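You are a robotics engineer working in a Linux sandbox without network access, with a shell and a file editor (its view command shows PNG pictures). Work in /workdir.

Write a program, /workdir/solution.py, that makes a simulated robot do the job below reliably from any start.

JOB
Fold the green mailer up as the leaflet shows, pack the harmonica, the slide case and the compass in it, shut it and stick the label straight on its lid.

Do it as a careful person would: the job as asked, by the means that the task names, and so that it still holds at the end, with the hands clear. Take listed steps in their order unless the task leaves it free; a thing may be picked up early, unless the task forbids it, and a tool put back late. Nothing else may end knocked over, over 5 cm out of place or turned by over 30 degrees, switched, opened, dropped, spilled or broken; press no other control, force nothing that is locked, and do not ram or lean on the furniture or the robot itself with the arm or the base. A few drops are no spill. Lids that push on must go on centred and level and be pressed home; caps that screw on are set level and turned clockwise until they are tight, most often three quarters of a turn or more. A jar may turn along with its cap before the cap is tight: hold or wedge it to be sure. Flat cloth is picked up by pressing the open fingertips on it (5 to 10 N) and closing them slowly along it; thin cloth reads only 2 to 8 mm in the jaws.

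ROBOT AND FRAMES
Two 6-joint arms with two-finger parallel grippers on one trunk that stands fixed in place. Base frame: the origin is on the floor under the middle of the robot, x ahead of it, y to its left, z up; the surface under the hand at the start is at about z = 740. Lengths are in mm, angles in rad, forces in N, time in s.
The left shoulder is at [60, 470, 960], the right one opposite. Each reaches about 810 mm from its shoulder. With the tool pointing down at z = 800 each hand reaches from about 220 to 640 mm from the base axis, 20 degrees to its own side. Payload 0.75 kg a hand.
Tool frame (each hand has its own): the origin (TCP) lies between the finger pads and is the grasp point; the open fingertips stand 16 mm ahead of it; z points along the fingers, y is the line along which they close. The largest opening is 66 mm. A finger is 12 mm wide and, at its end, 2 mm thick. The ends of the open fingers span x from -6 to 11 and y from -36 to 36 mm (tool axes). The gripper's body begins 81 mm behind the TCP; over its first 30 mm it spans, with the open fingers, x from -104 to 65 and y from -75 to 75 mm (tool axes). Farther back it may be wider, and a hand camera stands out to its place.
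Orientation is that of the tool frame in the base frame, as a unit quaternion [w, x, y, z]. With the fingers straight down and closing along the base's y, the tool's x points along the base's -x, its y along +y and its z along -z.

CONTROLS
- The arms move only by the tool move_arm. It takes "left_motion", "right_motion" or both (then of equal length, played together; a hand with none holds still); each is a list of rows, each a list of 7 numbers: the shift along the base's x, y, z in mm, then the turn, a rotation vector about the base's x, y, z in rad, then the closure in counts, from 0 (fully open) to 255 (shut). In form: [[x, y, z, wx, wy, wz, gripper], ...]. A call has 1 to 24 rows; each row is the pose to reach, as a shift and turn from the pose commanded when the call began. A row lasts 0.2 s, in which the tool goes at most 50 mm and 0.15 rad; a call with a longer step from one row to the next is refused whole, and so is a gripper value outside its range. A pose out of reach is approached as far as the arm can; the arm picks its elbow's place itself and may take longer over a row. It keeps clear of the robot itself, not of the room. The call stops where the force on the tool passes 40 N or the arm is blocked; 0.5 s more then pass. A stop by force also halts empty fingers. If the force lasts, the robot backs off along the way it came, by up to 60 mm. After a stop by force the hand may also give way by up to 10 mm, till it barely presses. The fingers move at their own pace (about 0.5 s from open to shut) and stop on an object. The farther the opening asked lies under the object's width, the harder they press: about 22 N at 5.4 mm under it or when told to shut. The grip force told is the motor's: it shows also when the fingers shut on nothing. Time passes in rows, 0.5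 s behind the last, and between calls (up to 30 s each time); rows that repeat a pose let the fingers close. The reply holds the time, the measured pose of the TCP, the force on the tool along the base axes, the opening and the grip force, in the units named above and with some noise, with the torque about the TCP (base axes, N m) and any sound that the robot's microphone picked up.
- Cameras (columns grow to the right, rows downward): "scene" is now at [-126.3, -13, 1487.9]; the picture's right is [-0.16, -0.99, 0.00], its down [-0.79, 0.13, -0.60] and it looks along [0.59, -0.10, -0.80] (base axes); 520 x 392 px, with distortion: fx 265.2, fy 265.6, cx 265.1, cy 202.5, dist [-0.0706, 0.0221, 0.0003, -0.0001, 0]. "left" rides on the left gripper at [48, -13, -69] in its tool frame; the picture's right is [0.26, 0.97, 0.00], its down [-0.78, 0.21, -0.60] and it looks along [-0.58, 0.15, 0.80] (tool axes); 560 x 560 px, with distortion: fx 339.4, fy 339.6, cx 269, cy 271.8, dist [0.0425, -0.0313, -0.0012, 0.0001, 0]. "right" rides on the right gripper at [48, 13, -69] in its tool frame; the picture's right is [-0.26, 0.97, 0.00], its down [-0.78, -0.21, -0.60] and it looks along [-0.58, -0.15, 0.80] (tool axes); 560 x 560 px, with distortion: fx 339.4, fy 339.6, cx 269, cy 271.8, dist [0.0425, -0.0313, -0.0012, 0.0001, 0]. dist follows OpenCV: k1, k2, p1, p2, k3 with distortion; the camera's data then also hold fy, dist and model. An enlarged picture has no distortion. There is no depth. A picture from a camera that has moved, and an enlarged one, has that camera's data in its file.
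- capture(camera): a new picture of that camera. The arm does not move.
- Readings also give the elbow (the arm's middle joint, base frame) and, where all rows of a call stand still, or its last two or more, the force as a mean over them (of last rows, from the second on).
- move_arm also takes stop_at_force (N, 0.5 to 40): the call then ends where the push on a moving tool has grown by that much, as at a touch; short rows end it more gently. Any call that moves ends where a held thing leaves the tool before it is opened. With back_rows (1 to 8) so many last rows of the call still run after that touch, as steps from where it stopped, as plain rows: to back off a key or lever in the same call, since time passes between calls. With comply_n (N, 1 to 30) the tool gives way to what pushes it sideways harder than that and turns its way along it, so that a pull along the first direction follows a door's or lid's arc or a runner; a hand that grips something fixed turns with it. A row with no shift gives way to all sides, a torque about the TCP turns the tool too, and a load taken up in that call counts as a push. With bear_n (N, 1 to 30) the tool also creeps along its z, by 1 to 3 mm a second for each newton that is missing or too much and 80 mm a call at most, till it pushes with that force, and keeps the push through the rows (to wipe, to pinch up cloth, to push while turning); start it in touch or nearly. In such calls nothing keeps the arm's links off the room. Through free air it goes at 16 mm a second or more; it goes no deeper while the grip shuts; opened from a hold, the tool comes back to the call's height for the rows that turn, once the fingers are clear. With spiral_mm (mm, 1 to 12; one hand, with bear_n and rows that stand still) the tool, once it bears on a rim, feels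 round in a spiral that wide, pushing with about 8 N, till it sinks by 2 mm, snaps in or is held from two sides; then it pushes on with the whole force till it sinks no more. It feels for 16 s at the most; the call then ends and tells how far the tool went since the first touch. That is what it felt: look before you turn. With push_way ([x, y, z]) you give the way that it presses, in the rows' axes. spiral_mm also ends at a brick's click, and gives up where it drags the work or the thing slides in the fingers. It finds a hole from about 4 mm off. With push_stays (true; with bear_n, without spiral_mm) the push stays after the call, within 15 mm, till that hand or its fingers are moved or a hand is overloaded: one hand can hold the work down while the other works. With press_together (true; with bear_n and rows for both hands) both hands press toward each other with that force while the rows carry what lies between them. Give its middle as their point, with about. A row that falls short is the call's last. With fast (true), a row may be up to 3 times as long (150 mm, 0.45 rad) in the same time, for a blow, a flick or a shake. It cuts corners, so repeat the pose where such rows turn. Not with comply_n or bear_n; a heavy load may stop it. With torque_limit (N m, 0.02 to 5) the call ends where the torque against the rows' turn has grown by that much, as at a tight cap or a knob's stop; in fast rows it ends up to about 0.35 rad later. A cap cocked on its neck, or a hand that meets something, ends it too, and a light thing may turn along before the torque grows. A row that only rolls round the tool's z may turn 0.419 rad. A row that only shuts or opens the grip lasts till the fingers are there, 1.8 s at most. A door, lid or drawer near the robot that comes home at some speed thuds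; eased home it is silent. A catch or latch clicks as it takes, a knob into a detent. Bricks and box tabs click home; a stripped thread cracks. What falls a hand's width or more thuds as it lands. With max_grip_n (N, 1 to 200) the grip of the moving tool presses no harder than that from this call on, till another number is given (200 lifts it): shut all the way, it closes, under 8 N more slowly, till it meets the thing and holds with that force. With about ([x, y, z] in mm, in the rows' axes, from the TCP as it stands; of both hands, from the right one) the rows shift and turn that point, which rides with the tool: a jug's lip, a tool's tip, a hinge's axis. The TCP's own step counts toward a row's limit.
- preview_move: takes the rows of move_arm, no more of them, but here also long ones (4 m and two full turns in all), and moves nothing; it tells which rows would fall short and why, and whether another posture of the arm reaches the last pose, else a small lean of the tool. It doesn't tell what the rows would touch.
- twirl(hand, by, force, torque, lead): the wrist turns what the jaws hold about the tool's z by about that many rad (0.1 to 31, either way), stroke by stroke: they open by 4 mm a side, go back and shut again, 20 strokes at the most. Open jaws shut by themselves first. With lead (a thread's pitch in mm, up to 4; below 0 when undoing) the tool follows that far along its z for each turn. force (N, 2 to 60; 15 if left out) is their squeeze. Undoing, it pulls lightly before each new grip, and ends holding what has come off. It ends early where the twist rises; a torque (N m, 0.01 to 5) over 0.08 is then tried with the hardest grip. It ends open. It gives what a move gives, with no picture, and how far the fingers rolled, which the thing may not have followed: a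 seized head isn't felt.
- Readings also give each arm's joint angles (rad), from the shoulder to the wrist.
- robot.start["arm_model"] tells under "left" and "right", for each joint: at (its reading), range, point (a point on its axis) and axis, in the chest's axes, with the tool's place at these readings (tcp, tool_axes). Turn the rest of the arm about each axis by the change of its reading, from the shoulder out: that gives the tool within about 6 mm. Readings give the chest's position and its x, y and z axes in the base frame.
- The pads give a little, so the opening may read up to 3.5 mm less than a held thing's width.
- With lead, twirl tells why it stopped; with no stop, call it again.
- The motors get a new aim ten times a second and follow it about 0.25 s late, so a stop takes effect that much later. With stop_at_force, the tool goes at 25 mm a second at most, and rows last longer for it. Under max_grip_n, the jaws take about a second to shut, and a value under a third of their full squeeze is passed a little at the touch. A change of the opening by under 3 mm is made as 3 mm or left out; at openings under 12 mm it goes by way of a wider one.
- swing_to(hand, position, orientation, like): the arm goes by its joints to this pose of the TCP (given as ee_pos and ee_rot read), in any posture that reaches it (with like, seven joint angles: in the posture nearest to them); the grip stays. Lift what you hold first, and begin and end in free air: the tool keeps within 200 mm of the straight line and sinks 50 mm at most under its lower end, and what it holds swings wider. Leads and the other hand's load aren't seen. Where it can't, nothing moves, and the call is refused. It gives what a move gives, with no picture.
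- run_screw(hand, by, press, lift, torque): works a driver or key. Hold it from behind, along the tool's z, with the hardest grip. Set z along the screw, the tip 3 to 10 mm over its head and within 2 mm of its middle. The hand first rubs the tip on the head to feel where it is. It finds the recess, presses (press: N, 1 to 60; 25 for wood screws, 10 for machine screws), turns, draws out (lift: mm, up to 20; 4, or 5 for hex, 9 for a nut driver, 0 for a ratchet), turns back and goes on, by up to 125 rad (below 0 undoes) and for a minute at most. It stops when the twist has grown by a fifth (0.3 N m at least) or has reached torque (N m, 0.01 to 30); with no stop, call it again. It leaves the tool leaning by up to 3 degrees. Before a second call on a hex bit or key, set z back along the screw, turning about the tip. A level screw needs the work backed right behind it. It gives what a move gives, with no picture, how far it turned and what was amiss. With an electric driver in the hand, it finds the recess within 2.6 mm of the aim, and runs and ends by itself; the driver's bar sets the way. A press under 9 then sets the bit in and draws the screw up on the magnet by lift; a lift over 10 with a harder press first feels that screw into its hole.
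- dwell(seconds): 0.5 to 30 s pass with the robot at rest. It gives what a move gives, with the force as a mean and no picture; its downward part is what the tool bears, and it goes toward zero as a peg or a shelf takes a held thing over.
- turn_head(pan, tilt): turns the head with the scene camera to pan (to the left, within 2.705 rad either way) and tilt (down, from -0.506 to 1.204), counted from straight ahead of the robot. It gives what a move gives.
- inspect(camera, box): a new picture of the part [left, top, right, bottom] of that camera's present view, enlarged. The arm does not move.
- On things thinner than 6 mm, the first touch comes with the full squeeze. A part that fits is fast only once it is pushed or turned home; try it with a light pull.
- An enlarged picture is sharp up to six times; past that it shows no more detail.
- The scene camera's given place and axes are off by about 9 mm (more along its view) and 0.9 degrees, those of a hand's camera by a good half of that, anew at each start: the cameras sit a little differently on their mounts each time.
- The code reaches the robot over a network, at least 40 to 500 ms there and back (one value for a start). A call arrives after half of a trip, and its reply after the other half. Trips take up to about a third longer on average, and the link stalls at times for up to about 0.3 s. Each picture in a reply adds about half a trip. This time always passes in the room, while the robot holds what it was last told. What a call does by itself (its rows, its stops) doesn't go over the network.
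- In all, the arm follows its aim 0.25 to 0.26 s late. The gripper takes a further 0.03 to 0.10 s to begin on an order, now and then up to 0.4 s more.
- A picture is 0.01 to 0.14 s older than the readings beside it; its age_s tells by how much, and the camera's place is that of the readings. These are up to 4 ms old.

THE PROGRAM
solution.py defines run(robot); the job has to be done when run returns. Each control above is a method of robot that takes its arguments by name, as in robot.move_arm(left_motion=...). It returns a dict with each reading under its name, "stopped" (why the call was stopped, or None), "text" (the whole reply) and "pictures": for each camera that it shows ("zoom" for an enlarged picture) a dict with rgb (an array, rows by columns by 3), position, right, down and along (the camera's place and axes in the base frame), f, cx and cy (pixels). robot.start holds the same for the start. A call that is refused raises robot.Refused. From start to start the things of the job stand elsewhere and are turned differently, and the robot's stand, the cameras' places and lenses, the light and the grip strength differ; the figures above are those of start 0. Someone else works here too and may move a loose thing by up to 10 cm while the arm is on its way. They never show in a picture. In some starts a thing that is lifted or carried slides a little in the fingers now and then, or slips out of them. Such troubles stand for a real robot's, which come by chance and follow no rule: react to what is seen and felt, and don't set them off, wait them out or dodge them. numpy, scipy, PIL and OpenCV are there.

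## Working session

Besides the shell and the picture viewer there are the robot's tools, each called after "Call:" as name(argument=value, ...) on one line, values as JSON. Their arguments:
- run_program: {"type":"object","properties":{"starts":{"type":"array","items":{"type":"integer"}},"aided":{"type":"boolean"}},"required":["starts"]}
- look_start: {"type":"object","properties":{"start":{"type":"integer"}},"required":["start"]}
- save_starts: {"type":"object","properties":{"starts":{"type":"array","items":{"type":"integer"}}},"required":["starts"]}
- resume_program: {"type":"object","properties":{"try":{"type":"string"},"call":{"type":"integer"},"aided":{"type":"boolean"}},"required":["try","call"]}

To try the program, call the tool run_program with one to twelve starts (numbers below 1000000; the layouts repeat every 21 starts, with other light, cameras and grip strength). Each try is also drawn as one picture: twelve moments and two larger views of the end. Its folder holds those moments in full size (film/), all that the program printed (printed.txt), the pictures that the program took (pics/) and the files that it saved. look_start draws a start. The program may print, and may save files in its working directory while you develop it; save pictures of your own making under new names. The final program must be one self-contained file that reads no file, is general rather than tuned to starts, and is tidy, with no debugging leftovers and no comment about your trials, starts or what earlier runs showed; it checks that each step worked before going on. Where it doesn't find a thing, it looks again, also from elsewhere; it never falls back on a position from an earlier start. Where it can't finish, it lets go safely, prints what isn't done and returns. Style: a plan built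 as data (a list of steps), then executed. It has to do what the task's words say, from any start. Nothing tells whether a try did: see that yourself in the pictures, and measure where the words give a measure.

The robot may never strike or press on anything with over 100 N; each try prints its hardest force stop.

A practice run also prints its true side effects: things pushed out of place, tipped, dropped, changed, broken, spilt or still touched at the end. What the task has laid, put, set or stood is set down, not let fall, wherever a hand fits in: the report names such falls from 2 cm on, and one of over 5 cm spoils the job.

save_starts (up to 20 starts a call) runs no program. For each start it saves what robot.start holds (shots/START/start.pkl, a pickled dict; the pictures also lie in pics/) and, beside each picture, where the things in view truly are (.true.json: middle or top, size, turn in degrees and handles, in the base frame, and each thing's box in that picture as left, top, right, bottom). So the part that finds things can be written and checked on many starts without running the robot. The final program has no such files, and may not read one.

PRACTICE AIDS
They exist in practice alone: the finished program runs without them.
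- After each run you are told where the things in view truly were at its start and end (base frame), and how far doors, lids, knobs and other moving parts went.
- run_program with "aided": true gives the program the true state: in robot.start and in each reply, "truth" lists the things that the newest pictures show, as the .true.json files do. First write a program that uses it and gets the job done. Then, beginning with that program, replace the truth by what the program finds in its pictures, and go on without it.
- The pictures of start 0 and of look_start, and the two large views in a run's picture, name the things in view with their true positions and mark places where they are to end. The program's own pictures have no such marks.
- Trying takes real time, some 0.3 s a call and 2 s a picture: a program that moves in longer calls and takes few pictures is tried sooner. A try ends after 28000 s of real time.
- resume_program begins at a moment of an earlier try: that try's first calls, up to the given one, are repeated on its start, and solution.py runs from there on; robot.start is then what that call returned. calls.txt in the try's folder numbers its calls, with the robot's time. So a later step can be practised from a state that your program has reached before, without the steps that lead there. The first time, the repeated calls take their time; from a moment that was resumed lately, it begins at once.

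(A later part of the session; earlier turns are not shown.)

```bash
cd /workdir; cat dev/core.py; cat dev/geo.py
```

```text
from geo import *
from blank import *
import pickle,os,glob,copy,re
HANDS=('left','right'); SIDE={'left':1,'right':-1}
TIP=np.array([2.5,0,16.])
TABLE=740.
np.set_printoptions(precision=1,suppress=True,linewidth=200)
def lagmodel(h,q,s):
    g=grav(h,q)
    mid=np.array([0,.07+.145*g[1],.1*g[2],0,.05,0]); half=np.array([.13,.145*g[1]-.09,.55,.15,.25,.2])
    return np.radians(mid-half*s)
KJ=np.array([100,265,227,60,210,60.])
def give(h,q,F,at=TIP):
    p,R,P,A=fk(h,q,True); return np.cross(A,p+R@at-P)@np.asarray(F,float)/1000/KJ
def ik1(h,p,R,near=None):
    q,d=ik(h,p,R)
    if q is None: raise ValueError('%s out of reach %s %.0f'%(h,p,d))
    if near is None: return q[0]
    return min(q,key=lambda a:np.abs(a-near).sum())
class Rig:
    def __init__(s,robot):
        s.robot=robot; s.log=[]; s.r=dict(robot.start); s.T={}
        s.off={h:np.zeros(6) for h in HANDS}; s.mount={h:np.zeros(6) for h in HANDS}
        s.cmd={h:s.read(h) for h in HANDS}
        s.qd={h:s.q(h) for h in HANDS}; s.dir={h:np.zeros(6) for h in HANDS}; s.trim={h:np.zeros(6) for h in HANDS}
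        s.goal={h:s.tip(h) for h in HANDS}
        s.grip={h:int(round(255*(1-min(66,s.r[h+'_width'])/66))) for h in HANDS}
        s.F={h:np.zeros(3) for h in HANDS}
        s.n=0; s.note(robot.start,'start'); s.n=0
    # --- dev
    def note(s,r,tag):
        s.r={**s.r,**r}; s.n+=1
        for t in r.get('truth',[]) or []: s.T[t['name'].replace('green mailer ','')]={**t,'n':s.n}
        e={k:v for k,v in s.r.items() if k not in('arm_model',)}
        e['tag']=tag; e['cmd']=dict(s.cmd); e['goal']=dict(s.goal); e['n']=s.n; e['tip']={h:s.tip(h) for h in HANDS}
        e['pictures']={k:{a:b for a,b in v.items() if a!='rgb'} for k,v in r.get('pictures',{}).items()}; s.log.append(e)
        e['state']=copy.deepcopy({k:v for k,v in s.__dict__.items() if k not in('robot','log','r')})
        if tag=='move' or tag=='swing':
            extra=[l for l in r['text'].split('\n') if not l.startswith(('time','left_','right_','chest','head','left joints','right joints','stops so far'))]
            if any(extra): print('  [%d]'%s.n,' | '.join(extra).replace('; the commanded pose is now the measured one','')[:250])
        return r
    def save(s): pickle.dump(s.log,open('log.pkl','wb'))
    def mark(s,name):
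        st={k:v for k,v in s.__dict__.items() if k not in('robot','log')}
        st['r']={k:v for k,v in s.r.items() if k!='pictures'}
        pickle.dump(st,open('state_%s.pkl'%name,'wb')); print('MARK',name,'call',s.n)
    def restore(s,path):
        s.__dict__.update(pickle.load(open(path,'rb')))
    def resume(s,run,n):
        e=[e for e in pickle.load(open('/workdir/runs/%s/log.pkl'%run,'rb')) if e['n']==n][-1]
        s.__dict__.update(e['state']); s.r={**{k:v for k,v in e.items() if k!='state'},**s.robot.start}; s.log=[]
    def angles(s):
        ab={'front wall':'F','back wall':'B','left front ear':'lfe','right front ear':'rfe','left back ear':'lbe','right back ear':'rbe','left outer wall':'lo','left wall top':'lt','left inner wall':'li','right outer wall':'ro','right wall top':'rt','right inner wall':'ri','lid':'L','left lid wing':'lw','right lid wing':'rw'}
        t=s.T['green mailer']
        return 'box %d,%d,%d,%d/%d '%(*t['centre'],t['yaw'],t['tilt'])+' '.join('%s=%d'%(ab.get(k,k),round(t['now'])) for k,t in s.T.items() if 'now' in t and abs(t['now'])>=2 and t['n']==s.n and k not in getattr(s,'mute',()))
    # --- readings
    def read(s,h): return np.array(s.r[h+'_ee_pos']),q2R(s.r[h+'_ee_rot'])
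    def q(s,h): return np.delete(s.r[h+'_joint angles'],2)
    def true(s,h):
        q=s.q(h);p0,R0=fk(h,q);p1,R1=fk(h,q+s.off[h]);p,R=s.read(h)
        return p+p1-p0,R1
    def tip(s,h):
        p,R=s.true(h); return p+R@TIP,R
    def err(s,h): return s.tip(h)[0]-s.goal[h][0]
    # --- motion
    def swing(s,h,p,R,flip=False):
        p=np.array(p,float); q=ik(h,p-R@TIP,R)[0][int(flip)]-s.off[h]; d=np.sign(q-s.q(h))
        pc,Rc=fk(h,q-lagmodel(h,q,d))
        r=s.robot.swing_to(hand=h,position=[float(x) for x in pc],orientation=R2q(Rc),like=[float(x) for x in np.insert(q,2,0)])
        s.cmd[h]=(pc,Rc); s.qd[h]=q; s.dir[h]=d; s.goal[h]=(p,R); s.trim[h]=np.zeros(6); return s.note(r,'swing')
    def send(s,C,again=0,**kw):
        """C: hand -> list of commanded (p,R,grip)"""
        out={h:[] for h in C}; last={h:s.cmd[h] for h in C}
        for k in range(len(next(iter(C.values())))):
            m=max(max(np.linalg.norm(C[h][k][0]-last[h][0])/46,np.linalg.norm(logR(C[h][k][1]@last[h][1].T))/.125) for h in C); m=max(1,int(np.ceil(m)))
            for h in C:
                p,R,gr=C[h][k];p0,R0=last[h];d=logR(R@R0.T)
                out[h]+=[(p0+(p-p0)*t,rv(d*t)@R0,gr) for t in np.arange(1,m+1)/m]; last[h]=(p,R)
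        n=len(next(iter(out.values())));k=0
        while k<n:
            m=min(24,n-k)
            while any(np.linalg.norm(logR(w[1]@s.cmd[h][1].T))>1.3 for h in out for w in out[h][k:k+m]): m-=1
            a={h+'_motion':[[*map(float,w[0]-s.cmd[h][0]),*map(float,logR(w[1]@s.cmd[h][1].T)),int(w[2])] for w in P[k:k+m]] for h,P in out.items()}
            r=s.robot.move_arm(**a,**kw)
            for h,P in out.items(): s.cmd[h]=P[k+m-1][:2]; s.grip[h]=P[k+m-1][2]
            s.note(r,'move'); k+=m
            short=[h for h in out if h+' hand out of reach' in r['text']]
            if r['stopped']:
                row=int(re.search(r'row (\d+)',r['text']).group(1))
                rest={h:P[k-m+row-1:] for h,P in out.items()}
                for h in HANDS:
                    if h not in rest: rest[h]=[(*s.cmd[h],s.grip[h])]*(n-k+m-row+1)
                    s.cmd[h]=s.read(h)
                if 'left the tool' in r['stopped'] and again<6 and not getattr(s,'carry',0):
                    for h in out:
                        if '(%s hand)'%h in r['text']:
                            s.cmd[h]=rest[h][0][:2]
                            s.note(s.robot.swing_to(hand=h,position=[float(x) for x in s.cmd[h][0]],orientation=R2q(s.cmd[h][1]),like=list(s.r[h+'_joint angles'])),'swing')
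                    return s.send(rest,again+1,**kw)
                raise RuntimeError('stop')
            for h in short: s.cmd[h]=s.read(h)
            if short and 'short by 0.' not in r['text']: raise RuntimeError('short')
        return r
    def follow(s,paths,**kw):
        """paths: hand -> list of true tip poses (p,R[,grip]), one a row"""
        C={}
        for h,P in paths.items():
            C[h]=[]; gr=s.grip[h]
            for w in P:
                q=ik1(h,w[0]-w[1]@TIP,w[1],s.qd[h])-s.off[h]
                if len(w)>3: s.F[h]=np.array(w[3],float)
                q=q+give(h,q,s.F[h])
                s.dir[h]=np.clip(s.dir[h]+(q-s.qd[h])/np.radians(.08),-1,1); s.qd[h]=q; s.trim[h]*=.9
                if len(w)>2: gr=w[2]
                C[h].append((*fk(h,q-lagmodel(h,q,s.dir[h])+s.trim[h]),gr))
            s.goal[h]=(np.array(P[-1][0],float),P[-1][1])
        return s.send(C,**kw)
    def go(s,goals,v=30,w=0.11,hold=0,**kw):
        """goals: hand -> list of waypoints (p,R[,grip]); straight legs"""
        goals={h:(g if isinstance(g,list) else [g]) for h,g in goals.items()}
        P={h:[] for h in goals}; cur={h:(*s.goal[h],s.grip[h],s.F[h]) for h in goals}
        for k in range(max(len(g) for g in goals.values())):
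            G={h:g[min(k,len(g)-1)] for h,g in goals.items()}
            G={h:(np.array(g[0],float),g[1],g[2] if len(g)>2 and g[2] is not None else cur[h][2],np.array(g[3],float) if len(g)>3 else np.zeros(3)) for h,g in G.items()}
            n=max(1,*[int(np.ceil(max(np.linalg.norm(G[h][0]-cur[h][0])/v,np.linalg.norm(logR(G[h][1]@cur[h][1].T))/w,np.linalg.norm(G[h][3]-cur[h][3])/3)-1e-6)) for h in G])
            for h,g in G.items():
                p0,R0,g0,F0=cur[h]; d=logR(g[1]@R0.T)
                P[h]+=[(p0+(g[0]-p0)*t,rv(d*t)@R0,int(round(g0+(g[2]-g0)*t)),F0+(g[3]-F0)*t) for t in np.arange(1,n+1)/n]; cur[h]=g
        for h in P: P[h]+=[P[h][-1]]*hold
        return s.follow(P,**kw)
    def settle(s,hands,tol=1.0,tries=3):
        for _ in range(tries):
            C={}
            for h in hands:
                e=s.err(h)
                if np.linalg.norm(e)<tol: continue
                p,R,P,A=fk(h,s.q(h),True);J=np.cross(A,p+R@TIP-P).T[:,:3]
                dq=np.zeros(6);dq[:3]=-np.linalg.solve(J.T@J+np.eye(3)*400,J.T@e)
                for j in range(3):
                    if abs(dq[j])*np.linalg.norm(J[:,j])<tol*.4: continue
                    new=np.sign(dq[j])
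                    qc=s.q(h)[j]+dq[j]-lagmodel(h,s.qd[h],np.full(6,new))[j]
                    old=s.qd[h][j]-lagmodel(h,s.qd[h],s.dir[h])[j]+s.trim[h][j]
                    if s.dir[h][j]*new>.9: qc=old+dq[j]
                    s.dir[h][j]=new; s.trim[h][j]=qc-s.qd[h][j]+lagmodel(h,s.qd[h],s.dir[h])[j]
                C[h]=[(*fk(h,s.qd[h]-lagmodel(h,s.qd[h],s.dir[h])+s.trim[h]),s.grip[h])]
            if not C: break
            s.send(C)
    # --- cameras
    def cap(s,c): return s.fix(c,s.note(s.robot.capture(camera=c),'cap '+c)['pictures'][c])
    def zoom(s,c,box): return s.fix(c,s.note(s.robot.inspect(camera=c,box=[int(b) for b in box]),'zoom '+c)['pictures']['zoom'])
    def fix(s,c,p):
        if c=='scene': q=moved(p,s.scene_d,np.asarray(p['position'])) if hasattr(s,'scene_d') else p
        else: q=handcam(c,s.q(c),p,np.r_[s.off[c],s.mount[c]])
        s.log[-1]['cam']={k:v for k,v in q.items() if k!='rgb'}
        return q
    def look(s,X,half=170):
        u=project(s.scene0,X);r=half*s.scene0['f']/np.linalg.norm(X-s.scene0['position'])
        return s.zoom('scene',[u[0]-r,u[1]-r*.75,u[0]+r,u[1]+r*.75])
def handcam(h,q,p,x):
    p0,R0=fk(h,q);p1,R1=fk(h,q+x[:6]);Rc=R0.T@camR(p);pc=R0.T@(p['position']-p0)
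    o=dict(p);o['position']=p1+R1@(pc+x[9:12]);o['right'],o['down'],o['along']=(R1@rv(x[6:9])@Rc).T;return o
def find_blank(p):
    """coarse pose of the flat blank from a picture"""
    S=3.;gx,gy=np.meshgrid(np.arange(100,760,S),np.arange(-420,420,S),indexing='ij')
    u=project(p,np.stack([gx,gy,np.full(gx.shape,TABLE+3)],-1)).astype(np.float32)
    m=cv2.remap(greenmask(p['rgb']).astype(np.float32),u[...,0],u[...,1],cv2.INTER_LINEAR)
    best=(-1e9,)
    for yaw in np.radians(np.arange(-180,180,4)):
        k=np.zeros((201,201),np.float32);xy=B2W((0,0,yaw),POLY)[:,:2]/S+100
        cv2.fillPoly(k,[np.int32(xy[:,::-1].round())],1)
        sc=cv2.filter2D(m,-1,k,borderType=cv2.BORDER_CONSTANT);i=np.unravel_index(sc.argmax(),sc.shape)
        if sc[i]>best[0]: best=(sc[i],gx[i],gy[i],yaw,sc[i]/k.sum())
    return np.array(best[1:4]),best[4]
VIEWS=[(20,15,0,60,-80,330),(70,10,-50,0,-40,300),(80,35,40,60,-60,260),(45,0,70,40,-100,330),(90,25,-100,20,-120,260),(60,30,0,-20,-150,220),(30,20,-130,40,-120,300)]
def calibrate(g):
    pose=g.box; data={h:[] for h in HANDS}
    for h in HANDS:
        sg=SIDE[h]
        for az,tilt,roll,ay,ax,dist in VIEWS:
            R=Rz(-sg*az)@Ry(-tilt)@Rz(sg*roll)@DOWN
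            look=R@unit([-0.72,0.18*sg,0.66])*0+R@unit([-0.35,0.1*sg,0.93])
            aim=np.array([pose[0]+ay,pose[1]-sg*ax,TABLE]); p=aim-look*dist-R@[48,0,-69]+R@TIP
            p[0]=max(p[0],290)
            for k in range(30):
                q,d=ik(h,p-R@TIP,R)
                if q is not None and d<585: break
                p=p+unit((SH[h]-p)*[1,1,0])*10
            try: g.swing(h,p,R)
            except g.robot.Refused as e: print(e); continue
            raw=g.note(g.robot.capture(camera=h),'cap '+h)['pictures'][h]; c=g.fix(h,raw)
            f=fitcam(c,pose)
            if f is None or np.median(abs(f['res'][f['ok']]))>.6: print('bad view',h,az); continue
            ok=f['ok']&(abs(f['res'])<1.5)
            idx=np.nonzero(ok)[0]
            data[h].append((g.q(h),raw,PS[idx],f['tgt'][ok],f['n'][ok]))
            pose=solve_cal(g,data,pose)
        g.swing(h,[300,400*sg,1000],DOWN)
    g.box=pose
def solve_cal(g,data,pose):
    def res(x):
        r=[(x[:2]-g.box[:2])/20,[(x[2]-g.box[2])/.03]]
        for i,h in enumerate(HANDS):
            y=x[3+12*i:15+12*i]
            r.append(y/np.r_[np.radians([.5,.5,.7,2.5,2.5,2.5]),[.008]*3,[3]*3])
            for q,raw,P,t,n in data[h]:
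                e=((project(handcam(h,q,raw,y),B2W(x[:3],P))-t)*n).sum(1); r.append(e/1.0*np.sqrt(20/len(e)))
        return np.concatenate(r)
    x0=np.r_[pose,g.off['left'],g.mount['left'],g.off['right'],g.mount['right']]
    s=least_squares(res,x0,x_scale=np.r_[1,1,.003,([.003]*9+[1]*3)*2],max_nfev=8);x=s.x
    for i,h in enumerate(HANDS): g.off[h]=x[3+12*i:9+12*i];g.mount[h]=x[9+12*i:15+12*i]
    g.calcost=s.cost
    return x[:3]
def startup(g):
    g.swing('right',[300,-400,1000],DOWN); g.swing('left',[300,400,1000],DOWN)
    g.note(g.robot.turn_head(pan=0.0,tilt=0.95),'head')
    sc=g.cap('scene'); g.box,score=find_blank(sc); g.scene0={k:v for k,v in sc.items() if k!='rgb'}
    z=g.look(B2W(g.box,np.array([0,70.])),300)
    f=fitcam(z,g.box,prior=(.003,3)); 
    calibrate(g)
    f=fitcam(z,g.box,prior=(.02,10)); g.scene_d=f['d']; g.scene0=moved(g.scene0,f['d'],np.asarray(z['position']))
    tp=truepose(g.T)
    print('box',g.box[:2],np.degrees(g.box[2]).round(2),'true',tp[:2],np.degrees(tp[2]).round(2),'cost',round(g.calcost))
    for h in HANDS: print(h,np.degrees(g.off[h]),np.degrees(g.mount[h][:3]),g.mount[h][3:])
def W(g,x,y,z=0):
    return B2W(g.box,np.array([x,y],float),TABLE+z)
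def BR(g): return rv([0,0,g.box[2]])
def lean(g,h,az,tilt,yaxis):
    """tool whose body leans by tilt toward azimuth az (box frame, 0=+x, 90=+y); tool y nearest to azimuth yaxis"""
    a,t,y=np.radians([az,tilt,yaxis])
    z=-np.array([np.cos(a)*np.sin(t),np.sin(a)*np.sin(t),np.cos(t)])
    return BR(g)@tool(z,[np.cos(y),np.sin(y),0])

def B(g,P):
    return BR(g).T@(np.asarray(P)-[g.box[0],g.box[1],TABLE])
def sync(g):
    """dev: box pose from the truth, plus the calibration's frame shift"""
    T={k:v for k,v in g.T.items() if v['n']==g.n and 'pivot' in v and (k in('front wall','back wall') or 'outer' in k or abs(v['pivot'][2]-741.5)<1)}
    T['green mailer']=g.T['green mailer']
    t=truepose(T) if len(T)>3 else np.r_[g.T['green mailer']['centre'][:2],np.radians(g.T['green mailer']['yaw'])]
    g.box=t+g.shift
def rep(g,tag,hs=HANDS,at=None):
    print(tag,g.angles(),*['| %s %s f%s'%(h[0],B(g,g.tip(h)[0]+(0 if at is None else g.tip(h)[1]@at)),np.array(g.r[h+'_ft_force']).round().astype(int)) for h in hs])
import numpy as np
from scipy.spatial.transform import Rotation as Ro
def rv(v): return Ro.from_rotvec(np.asarray(v,float)).as_matrix()
def logR(R): return Ro.from_matrix(R).as_rotvec()
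def Rx(d): return rv([np.radians(d),0,0])
def Ry(d): return rv([0,np.radians(d),0])
def Rz(d): return rv([0,0,np.radians(d)])
def q2R(q): return Ro.from_quat([q[1],q[2],q[3],q[0]]).as_matrix()
def R2q(R):
    x=Ro.from_matrix(R).as_quat(); return [float(x[3]),float(x[0]),float(x[1]),float(x[2])]
def unit(v): v=np.asarray(v,float); return v/np.linalg.norm(v)
DOWN=np.diag([-1.,1,-1])
SH={'left':np.array([60,470,960.]),'right':np.array([60,-470,960.])}
LO=np.array([-3.05,-1.815,0.035,-3.05,-1.83,-3.05]);HI=np.array([3.05,1.2217,3.1,3.05,2.199,3.05])
def ik(hand,p,R):
    """joint angles (6) with wrist pitch>=0 and the flipped one, plus wrist distance"""
    s=-1 if hand=='left' else 1
    w=np.asarray(p,float)-200*R[:,2]-SH[hand]
    az=np.arctan2(w[1],w[0]); r=np.hypot(w[0],w[1]); d=np.linalg.norm(w)
    a,b=np.hypot(59.55,300),300.; off=np.arctan2(59.55,300)
    if d>a+b: return None,d
    e=np.arccos((d*d-a*a-b*b)/(2*a*b))
    th=np.arctan2(r,w[2])-np.arctan2(b*np.sin(e),a+b*np.cos(e))
    q2=th-off; q3=e+off
    M=(rv([0,0,az])@rv([0,q2+q3,0])).T@R
    A,B,C=Ro.from_matrix(M).as_euler('ZYZ')
    wrap=lambda x:(x+np.pi)%(2*np.pi)-np.pi
    return [np.array([s*az,q2,q3,s*A,B,s*C]),np.array([s*az,q2,q3,s*wrap(A+np.pi),-B,s*wrap(C+np.pi)])],d
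def tool(z,y):
    z=unit(z);y=np.asarray(y,float);y=unit(y-z*(y@z));return np.c_[np.cross(y,z),y,z]
def camR(p): 
    R=np.c_[p['right'],p['down'],p['along']]; u,s,vt=np.linalg.svd(R); return u@vt
def project(p,X):
    X=np.asarray(X,float); c=(X-np.asarray(p['position']))@camR(p)
    x,y=c[...,0]/c[...,2],c[...,1]/c[...,2]
    if 'dist' in p and p['dist'] is not None:
        k1,k2,p1,p2,k3=p['dist']; r=x*x+y*y; f=1+k1*r+k2*r*r+k3*r**3
        x,y=x*f+2*p1*x*y+p2*(r+2*x*x),y*f+p1*(r+2*y*y)+2*p2*x*y
    return np.stack([p['f']*x+p['cx'],p.get('fy',p['f'])*y+p['cy']],-1)
def load(f):
    import json,cv2
    p=json.load(open(f[:-4]+'.json')); p['rgb']=cv2.imread(f)[...,::-1].copy(); return p
def fk(hand,q,full=False):
    s=-1 if hand=='left' else 1
    R=np.eye(3);p=SH[hand].copy();P=[];A=[]
    for qi,ax,l in zip(q,([0,0,s],[0,1,0],[0,1,0],[0,0,s],[0,1,0],[0,0,s]),([0,0,0],[59.55,0,300],[0,0,200],[0,0,100],[0,0,104.7],[0,0,95])):
        P.append(p);A.append(R@ax);R=R@rv(np.array(ax)*qi);p=p+R@l
    return (p,R,np.array(P),np.array(A)) if full else (p,R)
def grav(hand,q):
    """gravity torque per joint in N m (rough link masses)"""
    p,R,P,A=fk(hand,q,True)
    ms=[(1,.79,P[1]*.3+P[2]*.7),(2,.32,(P[2]+P[3])/2),(3,.41,P[3]*.5+P[4]*.5),(4,.115,P[4]*.5+P[5]*.5),(5,.85,P[5]+R@[-12,0,-5])]
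    t=np.zeros(6)
    for j,m,c in ms:
        for i in range(j+1): t[i]+=A[i]@np.cross(c-P[i],[0,0,-9.81*m])/1000
    return t
```

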